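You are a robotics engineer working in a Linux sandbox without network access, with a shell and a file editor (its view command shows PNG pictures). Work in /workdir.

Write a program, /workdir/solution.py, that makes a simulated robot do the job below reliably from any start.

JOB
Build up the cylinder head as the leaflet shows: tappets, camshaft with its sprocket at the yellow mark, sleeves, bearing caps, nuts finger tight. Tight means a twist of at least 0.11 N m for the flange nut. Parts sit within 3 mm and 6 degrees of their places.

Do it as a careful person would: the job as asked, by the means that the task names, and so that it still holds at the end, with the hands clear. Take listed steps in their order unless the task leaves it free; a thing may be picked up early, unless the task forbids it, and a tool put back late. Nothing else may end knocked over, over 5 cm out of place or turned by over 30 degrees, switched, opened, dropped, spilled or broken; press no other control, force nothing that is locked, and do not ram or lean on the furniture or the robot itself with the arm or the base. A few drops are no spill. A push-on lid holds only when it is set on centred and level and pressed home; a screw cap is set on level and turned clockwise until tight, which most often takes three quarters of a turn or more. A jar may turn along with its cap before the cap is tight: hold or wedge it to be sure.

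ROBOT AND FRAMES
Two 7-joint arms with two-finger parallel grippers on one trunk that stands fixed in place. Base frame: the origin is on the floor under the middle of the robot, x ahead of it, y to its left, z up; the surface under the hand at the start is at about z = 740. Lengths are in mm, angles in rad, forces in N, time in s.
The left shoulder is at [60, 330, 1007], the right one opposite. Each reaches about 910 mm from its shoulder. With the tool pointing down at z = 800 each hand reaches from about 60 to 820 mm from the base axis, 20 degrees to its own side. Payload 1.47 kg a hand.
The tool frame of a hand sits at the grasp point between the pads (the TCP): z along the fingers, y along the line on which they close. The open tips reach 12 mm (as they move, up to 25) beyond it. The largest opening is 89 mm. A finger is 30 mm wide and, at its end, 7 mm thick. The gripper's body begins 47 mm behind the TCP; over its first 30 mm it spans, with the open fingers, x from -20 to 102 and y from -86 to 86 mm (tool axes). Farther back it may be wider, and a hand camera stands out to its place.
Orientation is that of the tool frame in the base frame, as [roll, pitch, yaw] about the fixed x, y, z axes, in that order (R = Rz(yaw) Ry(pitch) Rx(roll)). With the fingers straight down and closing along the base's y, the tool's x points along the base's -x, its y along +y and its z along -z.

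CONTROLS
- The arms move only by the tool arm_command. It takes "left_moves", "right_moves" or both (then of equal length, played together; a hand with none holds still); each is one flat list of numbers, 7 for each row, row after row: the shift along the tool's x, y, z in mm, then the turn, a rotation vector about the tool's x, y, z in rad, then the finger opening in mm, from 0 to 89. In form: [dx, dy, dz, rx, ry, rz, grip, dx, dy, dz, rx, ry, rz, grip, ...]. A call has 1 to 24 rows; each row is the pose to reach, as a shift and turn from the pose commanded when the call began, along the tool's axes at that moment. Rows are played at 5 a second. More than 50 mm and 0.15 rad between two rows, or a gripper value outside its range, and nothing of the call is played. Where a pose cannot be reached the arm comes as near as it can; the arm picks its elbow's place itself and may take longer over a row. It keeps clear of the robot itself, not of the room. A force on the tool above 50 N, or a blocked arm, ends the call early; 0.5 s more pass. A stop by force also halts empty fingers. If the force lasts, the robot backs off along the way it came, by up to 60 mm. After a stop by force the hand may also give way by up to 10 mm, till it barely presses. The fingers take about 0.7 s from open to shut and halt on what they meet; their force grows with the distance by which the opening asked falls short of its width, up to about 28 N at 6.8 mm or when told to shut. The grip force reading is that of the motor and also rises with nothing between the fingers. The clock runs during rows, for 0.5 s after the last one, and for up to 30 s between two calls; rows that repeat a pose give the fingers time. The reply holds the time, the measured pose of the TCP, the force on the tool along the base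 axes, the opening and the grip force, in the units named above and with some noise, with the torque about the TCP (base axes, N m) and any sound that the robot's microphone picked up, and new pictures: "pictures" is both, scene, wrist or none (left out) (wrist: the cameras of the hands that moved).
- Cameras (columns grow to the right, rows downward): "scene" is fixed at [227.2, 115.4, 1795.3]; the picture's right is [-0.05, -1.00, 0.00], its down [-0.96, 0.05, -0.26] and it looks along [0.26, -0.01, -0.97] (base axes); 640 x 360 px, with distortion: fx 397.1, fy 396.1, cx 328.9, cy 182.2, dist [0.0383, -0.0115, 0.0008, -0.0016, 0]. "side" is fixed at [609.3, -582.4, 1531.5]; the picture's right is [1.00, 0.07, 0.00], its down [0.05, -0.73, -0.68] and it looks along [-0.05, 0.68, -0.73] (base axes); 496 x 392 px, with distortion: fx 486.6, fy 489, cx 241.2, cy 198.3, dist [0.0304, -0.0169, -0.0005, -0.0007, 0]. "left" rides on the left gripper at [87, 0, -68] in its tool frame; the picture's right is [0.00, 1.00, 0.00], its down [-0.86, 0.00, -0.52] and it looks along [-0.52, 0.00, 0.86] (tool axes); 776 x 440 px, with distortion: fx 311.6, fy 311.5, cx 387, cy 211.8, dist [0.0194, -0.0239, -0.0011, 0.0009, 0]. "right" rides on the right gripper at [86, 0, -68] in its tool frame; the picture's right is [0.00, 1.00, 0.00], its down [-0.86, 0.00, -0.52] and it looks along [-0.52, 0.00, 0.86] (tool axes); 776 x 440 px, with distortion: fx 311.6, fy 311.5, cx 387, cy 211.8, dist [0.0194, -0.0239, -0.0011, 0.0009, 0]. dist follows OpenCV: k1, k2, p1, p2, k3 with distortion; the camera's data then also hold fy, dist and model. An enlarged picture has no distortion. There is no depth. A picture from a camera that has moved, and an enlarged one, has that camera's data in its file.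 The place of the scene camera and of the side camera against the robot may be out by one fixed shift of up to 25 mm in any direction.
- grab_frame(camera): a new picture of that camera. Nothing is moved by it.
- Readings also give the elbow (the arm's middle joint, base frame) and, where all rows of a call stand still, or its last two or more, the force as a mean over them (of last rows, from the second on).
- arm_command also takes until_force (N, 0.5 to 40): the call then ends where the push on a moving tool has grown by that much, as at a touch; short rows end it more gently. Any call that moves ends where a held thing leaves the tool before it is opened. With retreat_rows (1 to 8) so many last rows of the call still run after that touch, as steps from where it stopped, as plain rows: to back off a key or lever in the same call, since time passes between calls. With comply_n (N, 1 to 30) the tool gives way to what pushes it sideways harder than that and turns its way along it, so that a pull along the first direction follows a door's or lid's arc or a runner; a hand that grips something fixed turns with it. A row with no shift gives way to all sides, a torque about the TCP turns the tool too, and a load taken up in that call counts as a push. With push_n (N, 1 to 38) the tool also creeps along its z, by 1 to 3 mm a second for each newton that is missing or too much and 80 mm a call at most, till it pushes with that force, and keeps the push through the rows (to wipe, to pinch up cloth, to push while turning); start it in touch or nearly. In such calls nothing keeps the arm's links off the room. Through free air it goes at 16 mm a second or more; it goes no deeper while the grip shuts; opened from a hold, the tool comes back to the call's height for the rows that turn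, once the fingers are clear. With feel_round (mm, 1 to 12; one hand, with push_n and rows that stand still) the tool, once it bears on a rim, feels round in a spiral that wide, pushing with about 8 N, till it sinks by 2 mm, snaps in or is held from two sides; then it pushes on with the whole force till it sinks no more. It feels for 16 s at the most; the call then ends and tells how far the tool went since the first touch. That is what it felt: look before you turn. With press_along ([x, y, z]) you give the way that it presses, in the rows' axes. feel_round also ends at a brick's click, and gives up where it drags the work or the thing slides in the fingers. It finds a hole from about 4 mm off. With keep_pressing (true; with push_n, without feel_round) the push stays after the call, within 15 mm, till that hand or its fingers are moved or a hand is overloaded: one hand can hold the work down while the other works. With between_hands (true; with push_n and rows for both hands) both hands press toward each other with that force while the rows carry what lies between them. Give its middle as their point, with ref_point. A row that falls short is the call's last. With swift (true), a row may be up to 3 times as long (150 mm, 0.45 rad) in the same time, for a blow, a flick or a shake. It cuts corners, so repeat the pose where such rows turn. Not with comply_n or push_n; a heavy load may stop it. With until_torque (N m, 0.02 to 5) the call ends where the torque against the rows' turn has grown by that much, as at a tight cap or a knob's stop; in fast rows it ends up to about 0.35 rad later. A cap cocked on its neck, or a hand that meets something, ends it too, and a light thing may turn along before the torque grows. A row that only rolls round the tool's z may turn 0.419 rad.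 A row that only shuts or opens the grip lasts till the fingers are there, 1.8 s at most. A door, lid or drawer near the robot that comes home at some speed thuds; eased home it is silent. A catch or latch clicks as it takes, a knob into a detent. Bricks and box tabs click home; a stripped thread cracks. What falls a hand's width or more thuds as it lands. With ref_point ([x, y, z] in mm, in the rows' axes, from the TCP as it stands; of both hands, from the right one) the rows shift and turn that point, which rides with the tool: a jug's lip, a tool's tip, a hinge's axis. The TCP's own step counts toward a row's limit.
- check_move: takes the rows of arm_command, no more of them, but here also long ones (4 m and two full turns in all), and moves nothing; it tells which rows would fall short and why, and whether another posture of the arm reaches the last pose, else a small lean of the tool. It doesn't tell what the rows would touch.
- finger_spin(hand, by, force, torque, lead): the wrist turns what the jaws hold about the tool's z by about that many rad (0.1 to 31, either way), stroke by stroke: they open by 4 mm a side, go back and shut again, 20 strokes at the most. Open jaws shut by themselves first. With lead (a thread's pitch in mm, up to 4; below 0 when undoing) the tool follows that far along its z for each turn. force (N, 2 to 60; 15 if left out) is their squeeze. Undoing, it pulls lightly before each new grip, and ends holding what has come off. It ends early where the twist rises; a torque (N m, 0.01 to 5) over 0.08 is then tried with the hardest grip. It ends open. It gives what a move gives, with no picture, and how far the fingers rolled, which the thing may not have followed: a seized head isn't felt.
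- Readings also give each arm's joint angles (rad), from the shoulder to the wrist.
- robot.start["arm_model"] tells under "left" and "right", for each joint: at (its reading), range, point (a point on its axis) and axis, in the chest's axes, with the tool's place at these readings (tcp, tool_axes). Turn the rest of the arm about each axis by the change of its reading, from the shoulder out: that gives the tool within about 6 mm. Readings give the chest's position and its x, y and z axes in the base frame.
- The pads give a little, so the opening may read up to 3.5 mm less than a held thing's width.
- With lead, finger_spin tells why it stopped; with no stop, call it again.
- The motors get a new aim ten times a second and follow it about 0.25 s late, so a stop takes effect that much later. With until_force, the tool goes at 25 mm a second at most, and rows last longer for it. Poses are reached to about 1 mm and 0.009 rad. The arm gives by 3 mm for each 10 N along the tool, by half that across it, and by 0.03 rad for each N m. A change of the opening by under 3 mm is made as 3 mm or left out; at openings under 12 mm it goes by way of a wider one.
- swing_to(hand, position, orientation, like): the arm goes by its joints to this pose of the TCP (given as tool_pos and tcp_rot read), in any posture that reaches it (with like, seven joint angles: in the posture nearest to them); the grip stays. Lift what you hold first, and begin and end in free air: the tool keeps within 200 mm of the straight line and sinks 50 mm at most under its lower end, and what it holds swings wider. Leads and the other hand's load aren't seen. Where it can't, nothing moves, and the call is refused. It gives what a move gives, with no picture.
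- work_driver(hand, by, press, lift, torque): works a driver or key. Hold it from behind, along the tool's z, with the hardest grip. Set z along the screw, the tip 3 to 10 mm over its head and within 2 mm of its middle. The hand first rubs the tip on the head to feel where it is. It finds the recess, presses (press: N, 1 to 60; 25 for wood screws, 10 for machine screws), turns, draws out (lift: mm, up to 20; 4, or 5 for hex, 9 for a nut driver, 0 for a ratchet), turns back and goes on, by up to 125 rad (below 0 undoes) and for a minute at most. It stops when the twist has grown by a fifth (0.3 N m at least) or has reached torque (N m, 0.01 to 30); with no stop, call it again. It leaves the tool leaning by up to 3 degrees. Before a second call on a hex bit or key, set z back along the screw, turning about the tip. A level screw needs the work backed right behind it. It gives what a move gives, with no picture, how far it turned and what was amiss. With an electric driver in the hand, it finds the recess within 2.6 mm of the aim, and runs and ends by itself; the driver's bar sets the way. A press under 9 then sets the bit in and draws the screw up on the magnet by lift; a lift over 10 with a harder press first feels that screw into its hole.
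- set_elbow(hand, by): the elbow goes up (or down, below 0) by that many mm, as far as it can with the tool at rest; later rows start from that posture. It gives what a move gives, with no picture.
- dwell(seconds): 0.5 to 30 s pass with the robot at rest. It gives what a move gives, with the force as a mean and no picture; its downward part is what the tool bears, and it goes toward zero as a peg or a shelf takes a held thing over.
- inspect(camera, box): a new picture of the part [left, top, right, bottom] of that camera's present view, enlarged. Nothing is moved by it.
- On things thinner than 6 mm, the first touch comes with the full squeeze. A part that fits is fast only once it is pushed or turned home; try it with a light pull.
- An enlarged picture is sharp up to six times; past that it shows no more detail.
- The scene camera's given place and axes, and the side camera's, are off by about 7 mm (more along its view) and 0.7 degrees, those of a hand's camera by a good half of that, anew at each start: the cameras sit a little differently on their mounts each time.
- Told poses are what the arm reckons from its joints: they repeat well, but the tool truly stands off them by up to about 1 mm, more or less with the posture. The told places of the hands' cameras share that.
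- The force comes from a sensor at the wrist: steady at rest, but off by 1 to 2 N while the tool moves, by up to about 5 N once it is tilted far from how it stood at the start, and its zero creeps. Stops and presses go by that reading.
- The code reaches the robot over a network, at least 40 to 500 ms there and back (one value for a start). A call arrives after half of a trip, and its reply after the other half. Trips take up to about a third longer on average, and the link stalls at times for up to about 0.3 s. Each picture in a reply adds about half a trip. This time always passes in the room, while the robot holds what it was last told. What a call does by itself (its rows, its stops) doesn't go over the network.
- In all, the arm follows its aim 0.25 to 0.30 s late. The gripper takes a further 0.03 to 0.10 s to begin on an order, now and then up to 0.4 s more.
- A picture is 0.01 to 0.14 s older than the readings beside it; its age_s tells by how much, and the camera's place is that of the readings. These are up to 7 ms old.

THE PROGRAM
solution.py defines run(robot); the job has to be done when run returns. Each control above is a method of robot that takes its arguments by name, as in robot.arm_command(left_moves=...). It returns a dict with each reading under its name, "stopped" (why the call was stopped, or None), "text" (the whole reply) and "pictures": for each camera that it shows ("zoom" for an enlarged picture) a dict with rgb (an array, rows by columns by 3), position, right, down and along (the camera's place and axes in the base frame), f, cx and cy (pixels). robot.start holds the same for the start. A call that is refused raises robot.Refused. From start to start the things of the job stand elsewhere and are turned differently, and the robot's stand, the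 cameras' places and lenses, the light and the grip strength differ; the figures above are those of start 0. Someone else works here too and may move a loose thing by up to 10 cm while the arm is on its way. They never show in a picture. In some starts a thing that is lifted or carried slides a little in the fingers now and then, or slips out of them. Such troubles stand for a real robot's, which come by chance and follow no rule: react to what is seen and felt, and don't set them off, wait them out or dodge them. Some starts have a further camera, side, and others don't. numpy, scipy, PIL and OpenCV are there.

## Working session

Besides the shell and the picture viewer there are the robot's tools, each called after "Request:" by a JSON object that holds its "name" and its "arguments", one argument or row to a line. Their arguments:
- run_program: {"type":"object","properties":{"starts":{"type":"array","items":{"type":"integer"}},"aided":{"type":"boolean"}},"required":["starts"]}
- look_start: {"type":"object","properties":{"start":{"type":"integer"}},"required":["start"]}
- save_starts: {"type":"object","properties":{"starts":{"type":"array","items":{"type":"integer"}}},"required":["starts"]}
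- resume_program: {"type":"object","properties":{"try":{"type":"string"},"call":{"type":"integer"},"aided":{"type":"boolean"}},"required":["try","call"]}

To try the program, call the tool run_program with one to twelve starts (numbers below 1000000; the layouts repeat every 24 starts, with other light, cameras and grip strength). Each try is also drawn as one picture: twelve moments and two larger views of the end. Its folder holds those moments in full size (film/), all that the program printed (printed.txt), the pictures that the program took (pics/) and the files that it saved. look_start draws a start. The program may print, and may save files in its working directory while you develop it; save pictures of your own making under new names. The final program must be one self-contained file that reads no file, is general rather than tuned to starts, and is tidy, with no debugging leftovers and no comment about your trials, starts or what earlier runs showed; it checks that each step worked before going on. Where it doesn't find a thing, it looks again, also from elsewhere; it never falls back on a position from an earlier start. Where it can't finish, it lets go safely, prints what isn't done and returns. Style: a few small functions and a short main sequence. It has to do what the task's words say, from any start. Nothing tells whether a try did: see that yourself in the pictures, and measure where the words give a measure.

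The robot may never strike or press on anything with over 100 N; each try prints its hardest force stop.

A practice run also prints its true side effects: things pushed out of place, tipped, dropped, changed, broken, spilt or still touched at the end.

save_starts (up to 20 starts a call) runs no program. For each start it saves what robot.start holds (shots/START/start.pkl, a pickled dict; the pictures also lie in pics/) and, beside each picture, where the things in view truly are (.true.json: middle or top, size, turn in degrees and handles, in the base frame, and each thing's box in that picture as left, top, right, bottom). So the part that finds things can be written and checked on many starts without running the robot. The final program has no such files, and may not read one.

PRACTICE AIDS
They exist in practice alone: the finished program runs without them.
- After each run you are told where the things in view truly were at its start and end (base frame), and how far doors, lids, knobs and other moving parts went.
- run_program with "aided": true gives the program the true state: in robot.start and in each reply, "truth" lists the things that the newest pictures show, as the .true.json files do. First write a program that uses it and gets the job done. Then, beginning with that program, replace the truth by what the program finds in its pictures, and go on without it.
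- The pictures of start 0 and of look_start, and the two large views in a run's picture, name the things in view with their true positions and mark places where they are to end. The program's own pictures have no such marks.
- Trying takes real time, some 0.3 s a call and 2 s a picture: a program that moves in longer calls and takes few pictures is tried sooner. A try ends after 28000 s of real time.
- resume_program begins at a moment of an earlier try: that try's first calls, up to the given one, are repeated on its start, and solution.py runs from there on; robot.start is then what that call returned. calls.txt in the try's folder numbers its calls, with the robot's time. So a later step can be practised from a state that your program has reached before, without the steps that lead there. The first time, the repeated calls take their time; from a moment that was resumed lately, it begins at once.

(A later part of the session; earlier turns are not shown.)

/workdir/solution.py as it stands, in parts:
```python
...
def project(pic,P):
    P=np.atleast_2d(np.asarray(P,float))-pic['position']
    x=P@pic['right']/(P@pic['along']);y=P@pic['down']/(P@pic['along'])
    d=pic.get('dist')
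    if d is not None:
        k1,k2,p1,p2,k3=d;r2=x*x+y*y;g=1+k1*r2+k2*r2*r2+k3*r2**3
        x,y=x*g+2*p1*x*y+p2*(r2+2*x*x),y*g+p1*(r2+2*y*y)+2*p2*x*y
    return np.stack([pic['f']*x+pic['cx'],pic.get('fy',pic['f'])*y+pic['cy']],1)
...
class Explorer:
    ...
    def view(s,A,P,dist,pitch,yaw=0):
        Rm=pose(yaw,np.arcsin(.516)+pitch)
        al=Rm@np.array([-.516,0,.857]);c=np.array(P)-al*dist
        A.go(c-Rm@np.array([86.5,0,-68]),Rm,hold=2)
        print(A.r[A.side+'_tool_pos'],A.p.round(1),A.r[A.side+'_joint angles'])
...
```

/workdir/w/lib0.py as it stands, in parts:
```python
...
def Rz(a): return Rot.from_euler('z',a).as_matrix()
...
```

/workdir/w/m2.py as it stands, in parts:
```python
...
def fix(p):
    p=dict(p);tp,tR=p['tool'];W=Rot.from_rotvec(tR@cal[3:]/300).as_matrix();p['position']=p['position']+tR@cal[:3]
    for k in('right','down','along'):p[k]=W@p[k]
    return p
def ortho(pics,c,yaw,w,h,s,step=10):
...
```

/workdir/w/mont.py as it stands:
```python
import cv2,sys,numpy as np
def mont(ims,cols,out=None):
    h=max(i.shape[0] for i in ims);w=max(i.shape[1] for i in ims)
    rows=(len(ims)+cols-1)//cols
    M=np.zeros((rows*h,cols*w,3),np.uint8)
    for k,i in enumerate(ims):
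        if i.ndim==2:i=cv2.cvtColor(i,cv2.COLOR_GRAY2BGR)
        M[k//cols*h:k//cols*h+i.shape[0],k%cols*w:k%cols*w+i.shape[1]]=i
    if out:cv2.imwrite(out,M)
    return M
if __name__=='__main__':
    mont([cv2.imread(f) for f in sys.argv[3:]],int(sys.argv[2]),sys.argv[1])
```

View /workdir/w/a.png

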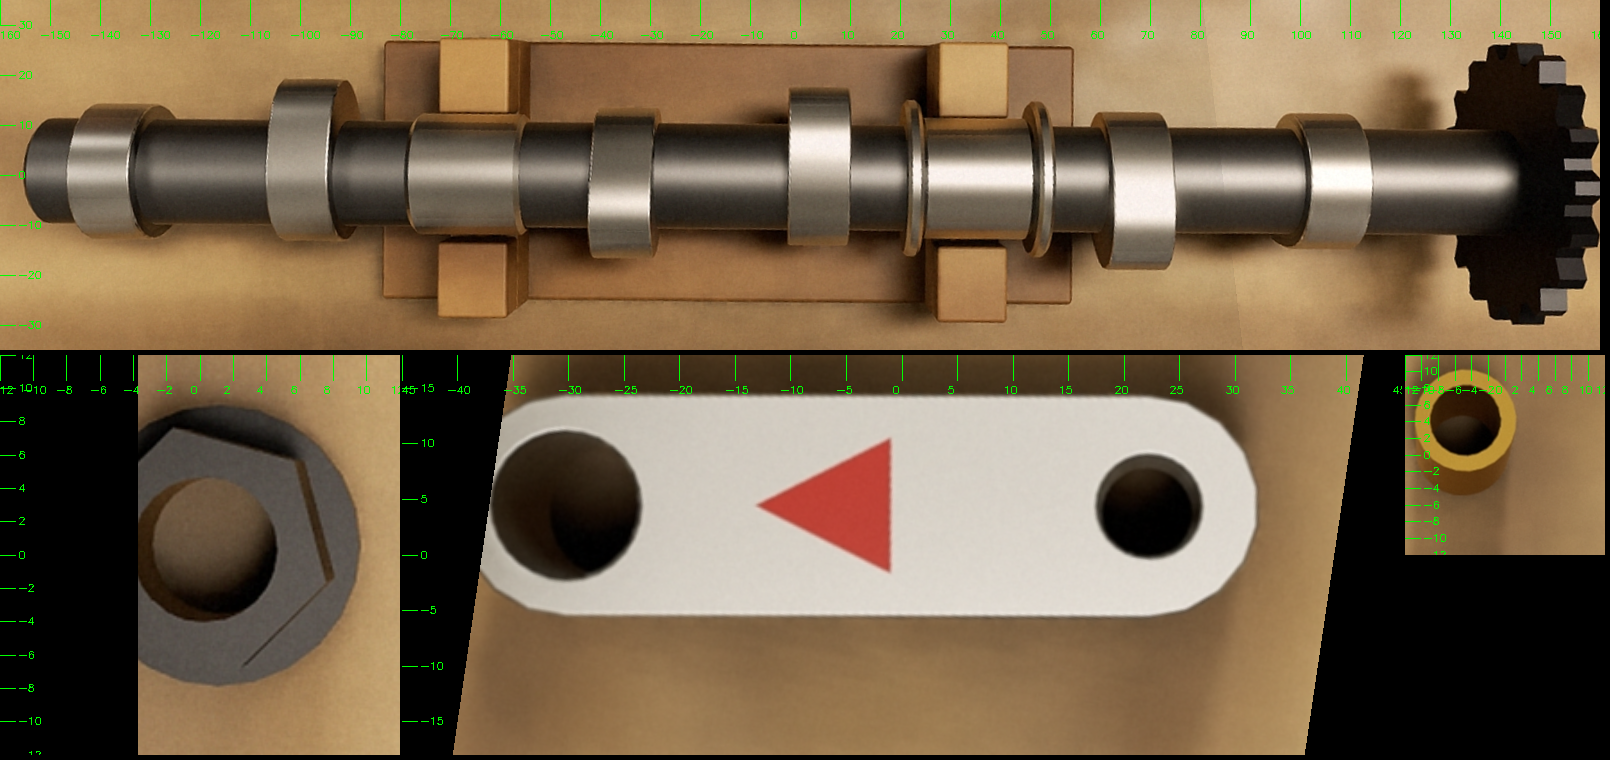

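```bash
cd /workdir
mkdir -p src; cat > src/a_geometry.py <<'E'
"""Build up the cylinder head: tappets, camshaft, sleeves, bearing caps, nuts.

Poses are 4x4 matrices in the base frame, lengths mm, angles rad. The head's own
frame has x towards the yellow mark, y towards the leaflet and z up from the bench.
"""
import itertools
from dataclasses import dataclass, field

import cv2
import numpy as np
from numpy.linalg import inv, norm
from scipy.ndimage import map_coordinates, maximum_filter
from scipy.optimize import least_squares
from scipy.spatial.transform import Rotation

BENCH = 740.0
QUARTER = np.pi / 2


class Trouble(Exception):
    """A step did not work."""


# ---------------------------------------------------------------- geometry

def frame(x=0.0, y=0.0, z=0.0, yaw=0.0, pitch=0.0, roll=0.0):
    pose = np.eye(4)
    pose[:3, :3] = Rotation.from_euler("xyz", [roll, pitch, yaw]).as_matrix()
    pose[:3, 3] = x, y, z
    return pose


def from_twist(twist):
    """The pose for a shift and a rotation vector."""
    pose = frame(*twist[:3])
    pose[:3, :3] = Rotation.from_rotvec(twist[3:]).as_matrix()
    return pose


def to_twist(pose):
    return np.r_[pose[:3, 3], Rotation.from_matrix(pose[:3, :3]).as_rotvec()]


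def apply(pose, points):
    return np.asarray(points, float) @ pose[:3, :3].T + pose[:3, 3]


def raised(pose, by):
    return frame(z=by) @ pose


def heading(pose):
    return np.arctan2(pose[1, 0], pose[0, 0])


def apart(a, b):
    return norm(a[:3, 3] - b[:3, 3])


def unit(vectors):
    return vectors / (norm(vectors, axis=-1, keepdims=True) + 1e-9)


def outline(corners, spacing):
    """Points along a closed polygon, each followed by the direction of its side."""
    rows = []
    for a, b in zip(corners, np.roll(corners, -1, axis=0)):
        count = int(np.ceil(norm(b - a) / spacing - 1e-6))
        rows += [np.r_[a + (b - a) * (k + 0.5) / count, unit(b - a)] for k in range(count)]
    return np.array(rows)


def ring(radius, z, x=0.0, y=0.0, sides=32, spacing=9.0):
    angles = np.arange(sides) * 2 * np.pi / sides
    return outline(np.c_[x + radius * np.cos(angles), y + radius * np.sin(angles), np.full(sides, z)], spacing)


@dataclass
class Solid:
    """A box about the origin of `pose` whose four edges along z are rounded."""
    pose: np.ndarray
    half: tuple
    radius: float = 0.0

    def moved(self, pose):
        return Solid(pose @ self.pose, self.half, self.radius)

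    def rim(self, z, spacing):
        corners = []
        for k, signs in enumerate([(1, 1), (-1, 1), (-1, -1), (1, -1)]):
            centre = (np.array(self.half[:2]) - self.radius) * signs
            for angle in np.linspace(k, k + 1, 9) * QUARTER:
                corners.append([*(centre + self.radius * np.array([np.cos(angle), np.sin(angle)])), z])
        rows = outline(np.array(corners), spacing)
        return np.c_[apply(self.pose, rows[:, :3]), rows[:, 3:] @ self.pose[:3, :3].T]

    def flanks(self, eye, spacing):
        """The two lines that bound a cylinder as seen from `eye`."""
        x, y, _ = apply(inv(self.pose), eye)
        spread = np.arccos(min(1.0, self.radius / (np.hypot(x, y) + 1e-9)))
        heights = np.arange(spacing / 2 - self.half[2], self.half[2], spacing)
        points = [[self.radius * np.cos(a), self.radius * np.sin(a), z]
                  for a in np.arctan2(y, x) + np.array([-spread, spread]) for z in heights]
        return np.c_[apply(self.pose, points), np.tile(self.pose[:3, 2], (len(points), 1))]

    def skin(self, spacing):
        axes = [np.linspace(-h, h, 1 + int(np.ceil(2 * h / spacing))) for h in self.half]
        points = np.array(list(itertools.product(*axes)))
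        return apply(self.pose, points[(np.abs(points) >= np.array(self.half) - 1e-6).any(1)])


def block(x0, x1, y0, y1, z0, z1, radius=0.0):
    half = abs(x1 - x0) / 2, abs(y1 - y0) / 2, abs(z1 - z0) / 2
    return Solid(frame((x0 + x1) / 2, (y0 + y1) / 2, (z0 + z1) / 2), half, radius)


def post(radius, z0, z1, x=0.0, y=0.0):
    return Solid(frame(x, y, (z0 + z1) / 2), (radius, radius, (z1 - z0) / 2), radius)


def rod(radius, x0, x1, y=0.0, z=0.0):
    return Solid(frame((x0 + x1) / 2, y, z, pitch=QUARTER), (radius, radius, (x1 - x0) / 2), radius)


def distance_to(solids):
    """A function that gives each point's distance from the nearest solid, negative inside."""
    poses = np.array([inv(s.pose) for s in solids])
    halves = np.array([s.half for s in solids])[:, :, None]
    radii = np.array([s.radius for s in solids])[:, None]

    def distance(points):
        x, y, z = (np.abs(poses[:, :3, :3] @ points.T + poses[:, :3, 3:]) - halves).transpose(1, 0, 2)
        return corner(corner(x + radii, y + radii) - radii, z).min(0)

    def corner(a, b):
        return np.hypot(np.maximum(a, 0), np.maximum(b, 0)) + np.minimum(np.maximum(a, b), 0)

    return distance


@dataclass
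class Shape:
    """What a part looks like: its body, its sharp edges and the height of its main face."""
    name: str
    solids: list
    edges: np.ndarray
    face: float
    cylinders: list = field(default_factory=list)

    def placed(self, pose):
        return [solid.moved(pose) for solid in self.solids]

    def visible(self, pose, eye, blockers=()):
        """The edge points that can be seen from `eye`, and the edges' directions there."""
        local_eye = apply(inv(pose), eye)
        rows = np.vstack([self.edges] + [c.flanks(local_eye, 2.0) for c in self.cylinders])
        points, directions = apply(pose, rows[:, :3]), rows[:, 3:] @ pose[:3, :3].T
        distance = distance_to(self.placed(pose) + list(blockers))
        rays, length = unit(eye - points), norm(eye - points, axis=1) - 30
        travelled, clear = np.full(len(points), 1.0), np.ones(len(points), bool)
        for step in range(16):
            going = clear & (travelled < length)
            room = distance(points[going] + rays[going] * travelled[going, None])
            clear[going] = room > -0.25
            travelled[going] += np.maximum(room, 1.0 + step / 2)
        return points[clear], directions[clear]


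# ---------------------------------------------------------------- the parts

BORES = {-119: 14.0, -81: 16.5, -19: 16.5, 19: 14.0, 81: 14.0, 119: 16.5}   # x: tappet radius
TOWERS = (-50, 50)
STUD_Y = 26
BORE_RIM, TOWER_TOP, STUD_TOP = 76.0, 109.7, 139.0


def head_shape():
    solids = [block(-165, 165, -70, 70, 0, 6), block(-149, 149, -57, 57, 6, 64)]
    edges = []
    for x, radius in BORES.items():
        solids.append(post(radius + 3.5, 60, BORE_RIM, x))
        edges += [ring(radius + 3.5, BORE_RIM, x), ring(radius + 1.25, BORE_RIM, x)]
    for x in TOWERS:
        tower = block(x - 9.75, x + 9.75, -35.75, 35.75, 60, TOWER_TOP, 9.75)
        top = tower.rim(tower.half[2], 2.0)
        solids.append(tower)
        edges += [top[np.abs(top[:, 1]) > 14], ring(6.65, TOWER_TOP, x, -STUD_Y)]
        for y in (-STUD_Y, STUD_Y):
            solids += [post(4, TOWER_TOP, STUD_TOP - 2, x, y), post(3, STUD_TOP - 2, STUD_TOP, x, y)]
            edges.append(ring(3, STUD_TOP, x, y))
    return Shape("head", solids, np.vstack(edges), BORE_RIM)


def tappet_shape(name, radius):
    body = post(radius, 0, 28)
    return Shape(name, [body], np.vstack([ring(radius, 28, sides=64), ring(radius, 0)]), 28, [body])


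def sleeve_shape():
    body = post(6, 0, 16)
    return Shape("sleeve", [body], np.vstack([ring(r, z) for r in (4.3, 6) for z in (0, 16)]), 16, [body])


def cap_shape():
    """The arrow and the wide hole are at -y, as on the head."""
    body = block(-9.85, 9.85, -35.85, 35.85, 0, 20, 9.85)
    arrow = outline(np.array([[0, -8.5, 20.3], [6, 3.5, 20.3], [-6, 3.5, 20.3]]), 1.5)
    foot = body.rim(-10, 4.0)
    edges = [body.rim(10, 2.0), foot[np.abs(foot[:, 1]) > 14], ring(6.7, 20, y=-STUD_Y), ring(4.75, 20, y=STUD_Y), arrow]
    return Shape("bearing cap", [body], np.vstack(edges), 20)


def nut_shape():
    """Two flats face along y."""
    edges = [ring(7.5, 11.5, sides=6, spacing=0.8), ring(4.3, 11.5), ring(9, 2), ring(9, 0), ring(4.3, 0)]
    return Shape("nut", [post(9, 0, 2), post(6.9, 2, 11.5)], np.vstack(edges), 11.5)


def camshaft_shape():
    """The axis is x, with the origin midway between the journals and the sprocket at +x."""
    cylinders = [rod(10.3, -135, 155)] + [rod(12, x - 11, x + 11) for x in TOWERS]
    discs = [rod(15.5, 36, 39), rod(15.5, 61, 64), rod(25, 155, 162)] + [rod(13, x - 6, x + 6) for x in BORES]
    edges = [s.rim(end * s.half[2], 9.0) for s in cylinders + discs for end in (-1, 1)]
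    return Shape("camshaft", cylinders + discs, np.vstack(edges), 0, cylinders)


HEAD, CAMSHAFT, SLEEVE, CAP, NUT = head_shape(), camshaft_shape(), sleeve_shape(), cap_shape(), nut_shape()
SMALL_TAPPET, LARGE_TAPPET = tappet_shape("small tappet", 14.0), tappet_shape("large tappet", 16.5)


def tip_length(gap):
    """How far the finger tips stand out beyond the TCP; they swing on 55 mm links."""
    return np.sqrt(55 ** 2 - (gap / 2 - 9) ** 2) - 30


def finger_solids(gap):
    tip, solids = tip_length(gap), []
    for side in (-1, 1):
        for width, thickness, near, far in (15, 7, 0, 45), (8, 12, 11, 30), (10, 19, 28, 50):
            solids.append(block(-width, width, side * gap / 2, side * (gap / 2 + thickness), tip - far, tip - near))
    return solids


def body_solids(gap):
    """The finger links, the gripper's housing, the camera and the wrist."""
    return [block(-10, 10, -48 - gap * 0.43, 48 + gap * 0.43, -80, -28), block(-25, 25, -52, 52, -77, -47),
            block(-45, 45, -55, 55, -230, -77), block(70, 102, -25, 25, -110, -50)]

E
cat > src/b_vision.py <<'E'

# ---------------------------------------------------------------- vision

class View:
    """One picture of a hand camera. `told` is the camera's pose as reported, `pose` as corrected."""

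    def __init__(self, picture, correction, fingers=()):
        self.rgb = cv2.GaussianBlur(picture["rgb"].astype(np.float32), (0, 0), 0.8)
        self.told = frame(*picture["position"])
        self.told[:3, :3] = Rotation.from_matrix(np.c_[picture["right"], picture["down"], picture["along"]]).as_matrix()
        self.pose = self.told @ correction
        self.eye = self.pose[:3, 3]
        self.focal = np.array([picture["f"], picture.get("fy", picture["f"])])
        self.centre = np.array([picture["cx"], picture["cy"]])
        self.size = np.array(self.rgb.shape[1::-1])
        self.lens = np.zeros(5) if picture.get("dist") is None else picture["dist"]
        self.fingers = list(fingers)

    def project(self, points, pose=None):
        local = apply(inv(self.pose if pose is None else pose), points)
        x, y = np.clip(local[:, :2] / np.maximum(local[:, 2:], 1.0), -1.5, 1.5).T
        k1, k2, p1, p2, k3 = self.lens
        r2 = x * x + y * y
        bulge = 1 + r2 * (k1 + r2 * (k2 + r2 * k3))
        bent = np.c_[x * bulge + 2 * p1 * x * y + p2 * (r2 + 2 * x * x), y * bulge + 2 * p2 * x * y + p1 * (r2 + 2 * y * y)]
        return bent * self.focal + self.centre

    def inside(self, pixels, margin=4):
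        return ((pixels > margin) & (pixels < self.size - 1 - margin)).all(-1)

    def pixel_size(self, point):
        return apply(inv(self.pose), point)[2] / self.focal[0]

    def colours(self, pixels):
        return np.stack([map_coordinates(self.rgb[..., c], [pixels[..., 1], pixels[..., 0]], order=1, mode="nearest")
                         for c in range(3)], -1)

    def from_above(self, centre, half, step):
        """The level square about `centre` as if seen from straight above (columns x, rows y)."""
        ticks = np.arange(-int(half / step), int(half / step) + 1) * step
        x, y = np.meshgrid(ticks, ticks)
        pixels = self.project(centre + np.c_[x.ravel(), y.ravel(), np.zeros(x.size)]).reshape(*x.shape, 2)
        blur = step / self.pixel_size(centre) / 2
        rgb = cv2.GaussianBlur(self.rgb, (0, 0), blur) if blur > 0.7 else self.rgb
        return cv2.remap(rgb, pixels.astype(np.float32), None, cv2.INTER_LINEAR), self.inside(pixels), ticks


def edge_field(rgb, contrast=12.0):
    """Edge directions as doubled-angle vectors, of length near 1 where there is a clear edge."""
    dx, dy = (cv2.Sobel(rgb, cv2.CV_32F, *order) / 8 for order in ((1, 0), (0, 1)))
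    xx, yy, xy = (dx * dx).sum(2), (dy * dy).sum(2), (dx * dy).sum(2)
    return np.array([xx - yy, 2 * xy]) / (xx + yy + contrast ** 2)


def search(view, shape, guess, half, turns=(0.0,), step=None, count=1, blockers=()):
    """Slide and turn the shape's edges over the picture, up to `half` from `guess`; the best poses."""
    centre = apply(guess, [0, 0, shape.face])
    radius = norm(shape.edges[:, :3] - [0, 0, shape.face], axis=1).max() * 1.2
    step = max(step or radius / 60, view.pixel_size(centre))
    rgb, valid, ticks = view.from_above(centre, half + radius, step)
    edges = edge_field(rgb) * cv2.erode(valid.astype(np.uint8), None)
    reach = int(radius / step)
    best, best_turn = np.full(valid.shape, -1.0), np.zeros(valid.shape)
    pivot = frame(*guess[:3, 3])
    for turn in turns:
        points, directions = shape.visible(pivot @ frame(yaw=turn) @ inv(pivot) @ guess, view.eye, blockers)
        start, end = (view.eye + (p - view.eye) * (centre[2] - view.eye[2]) / (p[:, 2:] - view.eye[2])
                      for p in (points, points + directions / 10))
        angle = 2 * np.arctan2(*(end - start)[:, 1::-1].T)
        cells = np.clip(np.round((start - centre)[:, :2] / step).astype(int) + reach, 0, 2 * reach)
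        score = np.zeros(valid.shape)
        for layer, weights in zip(edges, (-np.cos(angle), -np.sin(angle))):
            kernel = np.zeros((2 * reach + 1,) * 2, np.float32)
            np.add.at(kernel, (cells[:, 1], cells[:, 0]), weights / max(len(points), 1))
            score += cv2.filter2D(layer.astype(np.float32), -1, kernel, borderType=cv2.BORDER_CONSTANT)
        best_turn[score > best] = turn
        best = np.maximum(best, score)
    best[~valid | (np.maximum(*np.meshgrid(abs(ticks), abs(ticks))) > half)] = -1
    rows, columns = np.nonzero((best == maximum_filter(best, max(3, int(10 / step)))) & (best > 0.1))
    order = np.argsort(-best[rows, columns])[:count]
    return [frame(ticks[c], ticks[r]) @ pivot @ frame(yaw=best_turn[r, c]) @ inv(pivot) @ guess
            for r, c in zip(rows[order], columns[order])]


def edge_offsets(view, pixels, normals, span):
    """How far along its normal the clearest near edge lies from each pixel; nan where there is none."""
    steps = np.arange(-span - 1, span + 1.01, 0.5)
    line = pixels[:, None] + normals[:, None] * steps[:, None]
    along = normals[:, None, ::-1] * [1, -1]
    profile = np.mean([view.colours(line + k * along) for k in (-1.5, 0, 1.5)], 0)
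    slope = norm(profile[:, 2:] - profile[:, :-2], axis=2)
    before, here, after = slope[:, :-2], slope[:, 1:-1], slope[:, 2:]
    peaks = (here >= before) & (here > after) & (here > 4.0)
    merit = peaks * here / (here + 12.0) * np.exp(-(steps[2:-2] / span) ** 2)
    pick = np.arange(len(pixels)), merit.argmax(1)
    exact = (before[pick] - after[pick]) / np.minimum(before[pick] - 2 * here[pick] + after[pick], -1e-6) / 4
    return np.where(peaks[pick], steps[2:-2][pick[1]] + exact, np.nan)


LEVEL = np.array([5, 5, 0, 0, 0, 0.2])   # how far a fit may shift (mm) and turn (rad) a level part
FREE = np.array([5, 5, 5, 0.1, 0.1, 0.1])


def refine(view, shape, guess, slack=LEVEL, span=1.5, blockers=()):
    """Fit the shape's edges to the picture. Gives the pose and the share of the edges that were found."""
    twist, pixel = np.zeros(6), view.pixel_size(guess[:3, 3])
    points, directions = shape.visible(guess, view.eye, view.fingers + list(blockers))
    shown = view.inside(view.project(points)) & (norm(np.cross(directions, unit(points - view.eye)), axis=1) > 0.3)
    points, directions = points[shown], directions[shown]
    if len(points) < 20:
        return guess, 0.0
    along = unit(view.project(points + directions / 10) - view.project(points))
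    normals, local = along[:, ::-1] * [-1, 1], apply(inv(guess), points)

    def pixels_at(twist):
        return view.project(apply(guess @ from_twist(twist * slack), local))

    for width in np.geomspace(max(span / pixel, 2.5), 2.0, 5):
        pixels = pixels_at(twist)
        offsets = edge_offsets(view, pixels, normals, width)
        found = np.isfinite(offsets)
        jacobian = np.stack([((pixels_at(twist + d) - pixels) * normals).sum(1) / 0.01 for d in np.eye(6) * 0.01], 1)[found]
        change = np.zeros(6)
        for _ in range(5):
            weights = 0.2 / (1 + ((offsets[found] - jacobian @ change) / (width / 3)) ** 2)
            change = np.linalg.solve(jacobian.T * weights @ jacobian + np.eye(6), jacobian.T * weights @ offsets[found] - twist)
        twist += change
    offsets = edge_offsets(view, pixels_at(twist), normals, 3.0 + 0.3 / pixel)
    return guess @ from_twist(twist * slack), float(np.mean(np.abs(offsets) < 0.7 + 0.15 / pixel))

E
cat > w/t1.py <<'E'
import sys,time,pickle;sys.path.insert(0,'w')
exec(open('src/a_geometry.py').read());exec(open('src/b_vision.py').read())
from mont import mont
np.set_printoptions(precision=2,suppress=True,linewidth=170)
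def draw(view,shape,pose,im=None,col=(0,0,255),blockers=()):
    if im is None: im=view.rgb[:,:,::-1].astype(np.uint8).copy()
    for u in view.project(shape.visible(pose,view.eye,view.fingers+list(blockers))[0]):
        if abs(u).max()<2000: cv2.circle(im,(int(u[0]*16),int(u[1]*16)),12,col,-1,cv2.LINE_AA,4)
    return im
if __name__=='__main__':
  O=pickle.load(open('runs/006_start14/out.pkl','rb'));ims=[]
  for n in['h0','h1','c0']:
    v=View(O[n],np.eye(4));t=time.time()
    p=search(v,HEAD,frame(600,0,BENCH,-QUARTER),300,np.radians(np.arange(-30,31,3)))[0];t1=time.time()
    q,s=refine(v,HEAD,p,FREE,3);print(n,to_twist(p),to_twist(q),s,t1-t,time.time()-t1)
  ims.append(draw(v,HEAD,q))
  for n,sh,g,turns in[('c0',CAMSHAFT,frame(450,-50,774,-QUARTER),np.radians(np.arange(-30,31,2))),('c0_1',CAMSHAFT,None,0),('n_0',NUT,frame(453,-315,740),np.radians(np.arange(0,60,10))),('n_1',LARGE_TAPPET,frame(334,-233,740),[0]),('b2_0',CAP,frame(481,143,740),np.radians(np.arange(0,360,6))),('s2_0',SLEEVE,frame(511,187,740),[0])]:
    v=View(O[n],np.eye(4));t=time.time()
    p=q if g is None else search(v,sh,g,100 if sh is CAMSHAFT else 15,turns)[0];t1=time.time()
    q,s=refine(v,sh,p);print(n,to_twist(p),to_twist(q),s,t1-t,time.time()-t1)
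    if n!='c0':ims.append(draw(v,sh,q))
  mont(ims,2,'w/a.png')
E
python3 w/t1.py
```

```text
h0 [558.35  11.11 740.    -0.    -0.    -1.68] [556.99  13.02 739.14   0.01   0.02  -1.66] 0.38102893890675243 0.26606225967407227 0.02230048179626465
h1 [550.02 -83.29 740.    -0.    -0.    -1.68] [550.99 -85.95 738.04   0.01  -0.03  -1.67] 0.39268680445151033 0.25389695167541504 0.022141456604003906
c0 [544.47 -86.07 740.    -0.    -0.    -1.68] [546.03 -86.24 739.7    0.01  -0.01  -1.68] 0.42592592592592593 0.24917197227478027 0.0207366943359375
c0 [413.94 -63.11 774.    -0.    -0.    -1.68] [412.3  -62.89 774.    -0.    -0.    -1.68] 0.412751677852349 0.24384546279907227 0.02082967758178711
c0_1 [412.3  -62.89 774.    -0.    -0.    -1.68] [412.27 -63.35 774.    -0.    -0.    -1.69] 0.36363636363636365 1.6689300537109375e-06 0.0180056095123291
n_0 [ 450.08 -314.13  740.      0.      0.      0.7 ] [ 450.13 -314.09  740.      0.      0.      0.78] 0.6439393939393939 0.04070425033569336 0.010646820068359375
n_1 [ 334.   -233.65  740.      0.      0.      0.  ] [ 333.95 -233.51  740.      0.      0.      0.25] 0.6697247706422018 0.011195898056030273 0.009366750717163086
b2_0 [471.16 146.28 740.     0.     0.    -1.47] [470.07 146.11 740.     0.     0.    -1.45] 0.4619289340101523 0.24136781692504883 0.011535882949829102
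s2_0 [503.14 191.78 740.     0.     0.     0.  ] [502.99 191.98 740.     0.     0.     0.32] 0.4489795918367347 0.011989831924438477 0.008542060852050781
```

View /workdir/w/a.png

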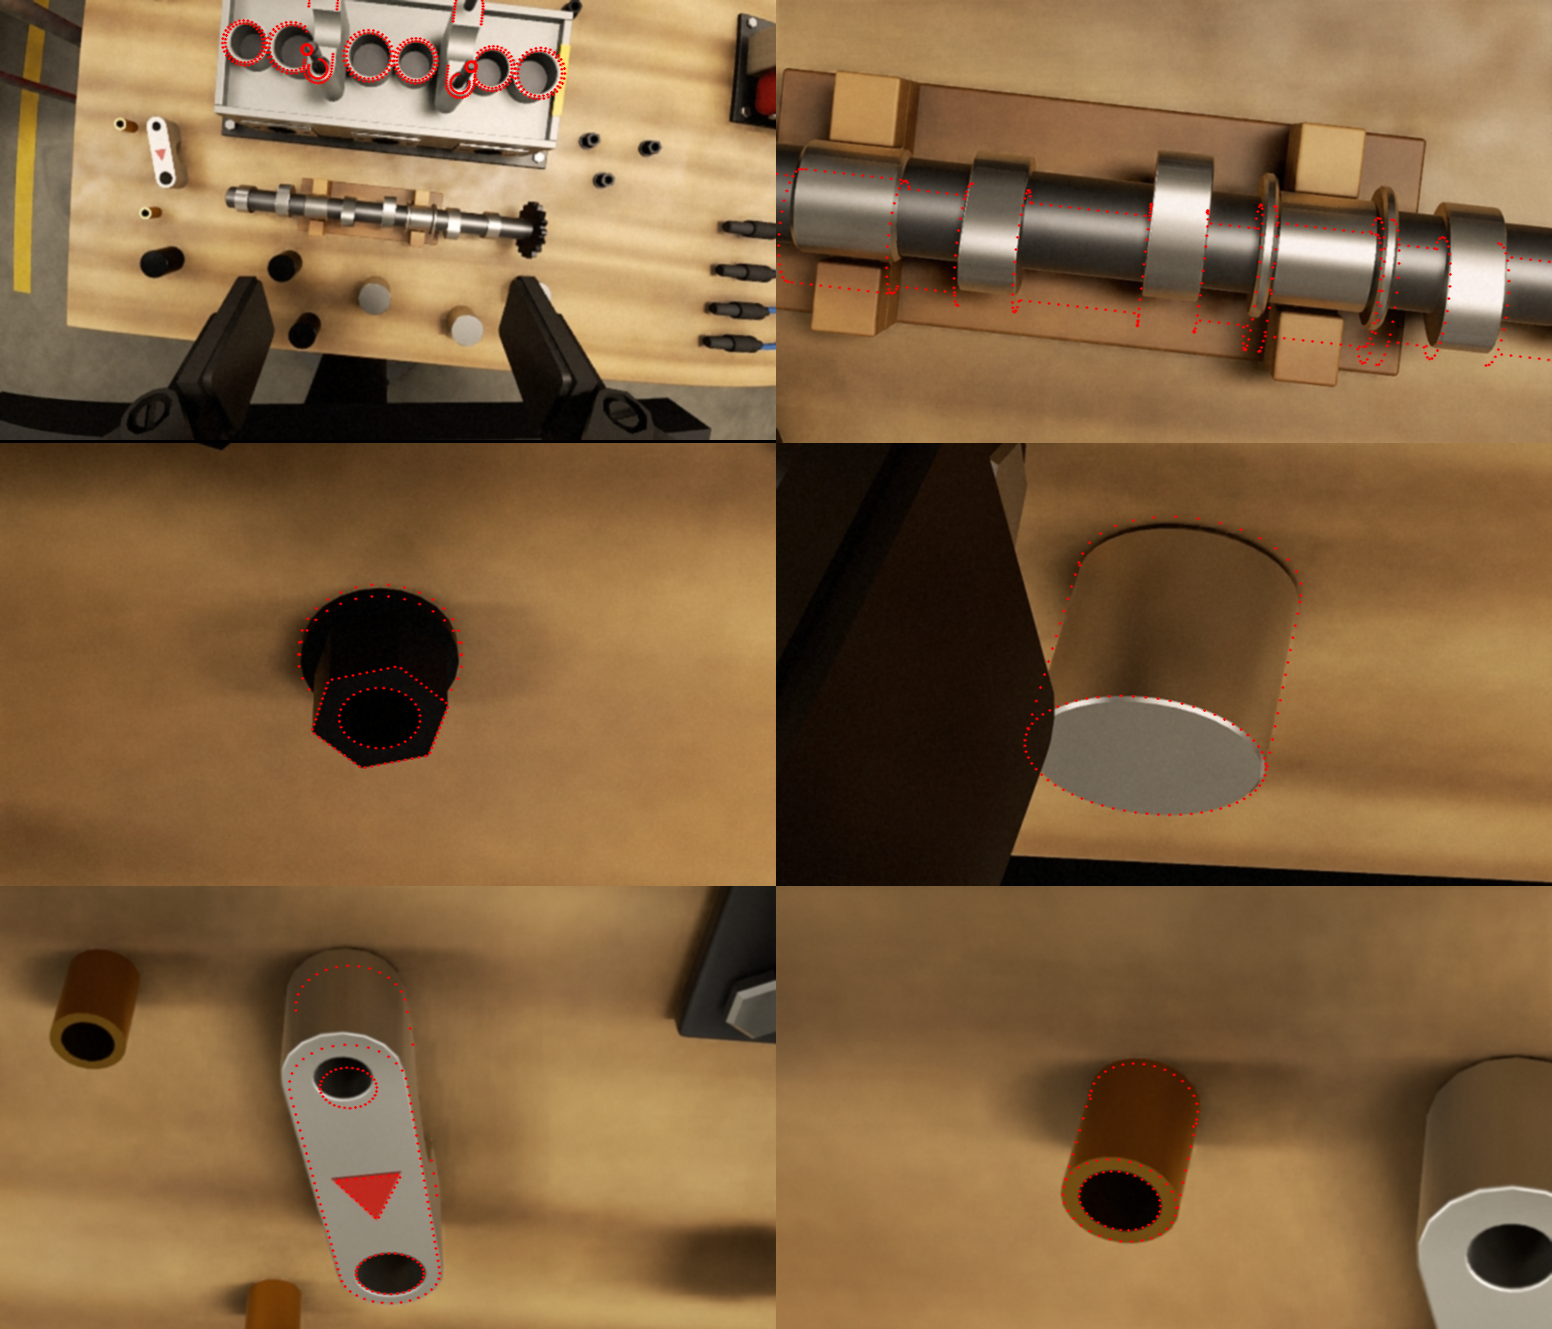

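```bash
cd /workdir; cat > w/m3.py <<'E'
import sys;sys.path.insert(0,'w')
from m2 import *
from scipy.optimize import least_squares
O=pickle.load(open('runs/005_start14/out.pkl','rb'));O={k:fix(v) for k,v in O.items() if 'tool' in v}
H=np.array([550.87,-88.17,740]);R=Rz(np.radians(-96.07))
def tri(obs):
    f=lambda P:np.concatenate([project(O[n],P)[0]-uv for n,uv in obs])
    r=least_squares(f,[550,-80,820.]);return ((r.x-H)@R).round(1),np.abs(r.fun).max().round(1)
print('rim',tri([('h0',(223,140)),('h2',(251,1501-1329))]),tri([('h0',(559,175)),('h2',(542,1521-1329))]),tri([('h0',(211,268)),('h2',(206,1598-1329))]))
print('yellow',tri([('h0',(556,207)),('h2',(547,1542-1329))]),tri([('h0',(551,274)),('h2',(555,1601-1329))]))
print('leaflet foot',tri([('h0',(222,75)),('h2',(255,1481-1329))]),tri([('h0',(612,61)),('h2',(573,1472-1329))]))
O6=pickle.load(open('runs/006_start14/out.pkl','rb'))
mont([ortho([O['h0']],[*H[:2],806],-96.07,175,75,.3),ortho([O['h2']],[*H[:2],806],-96.07,175,75,.3)],1,'w/a.png')
for s in range(0,24,3):
    d=pickle.load(open(f'shots/{s}/start.pkl','rb'))
    for c in('left','right'):
        a=d['pictures'][c]['rgb'].astype(np.float32);hp=a-cv2.GaussianBlur(a,(0,0),1.5)
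        m=lambda x:round(float(np.median(np.abs(x))*1.48),1)
        print(s,c,m(hp.mean(2)),m(hp[...,0]-hp[...,2]),end=' | ')
E
python3 w/m3.py
```

```text
rim (array([-152.8,   58.6,   57. ]), np.float64(0.8)) (array([150.3,  57.3,  63.4]), np.float64(2.2)) (array([-149.9,  -56.4,   61.2]), np.float64(0.6))
yellow (array([148.4,  28.5,  67.7]), np.float64(2.2)) (array([147.7, -30.3,  66.7]), np.float64(1.4))
leaflet foot (array([-189.7,  135.2,    6.5]), np.float64(1.6)) (array([231.1, 194.8,   5.5]), np.float64(7.9))
0 left 1.8 1.1 | 0 right 1.9 1.1 | 3 left 2.7 1.5 | 3 right 1.8 1.0 | 6 left 1.7 1.0 | 6 right 1.5 0.9 | 9 left 1.7 1.0 | 9 right 1.8 1.1 | 12 left 1.6 0.9 | 12 right 1.5 0.9 | 15 left 1.8 1.2 | 15 right 1.9 1.1 | 18 left 3.0 1.8 | 18 right 1.9 1.1 | 21 left 1.5 0.9 | 21 right 1.7 0.9 | 
```

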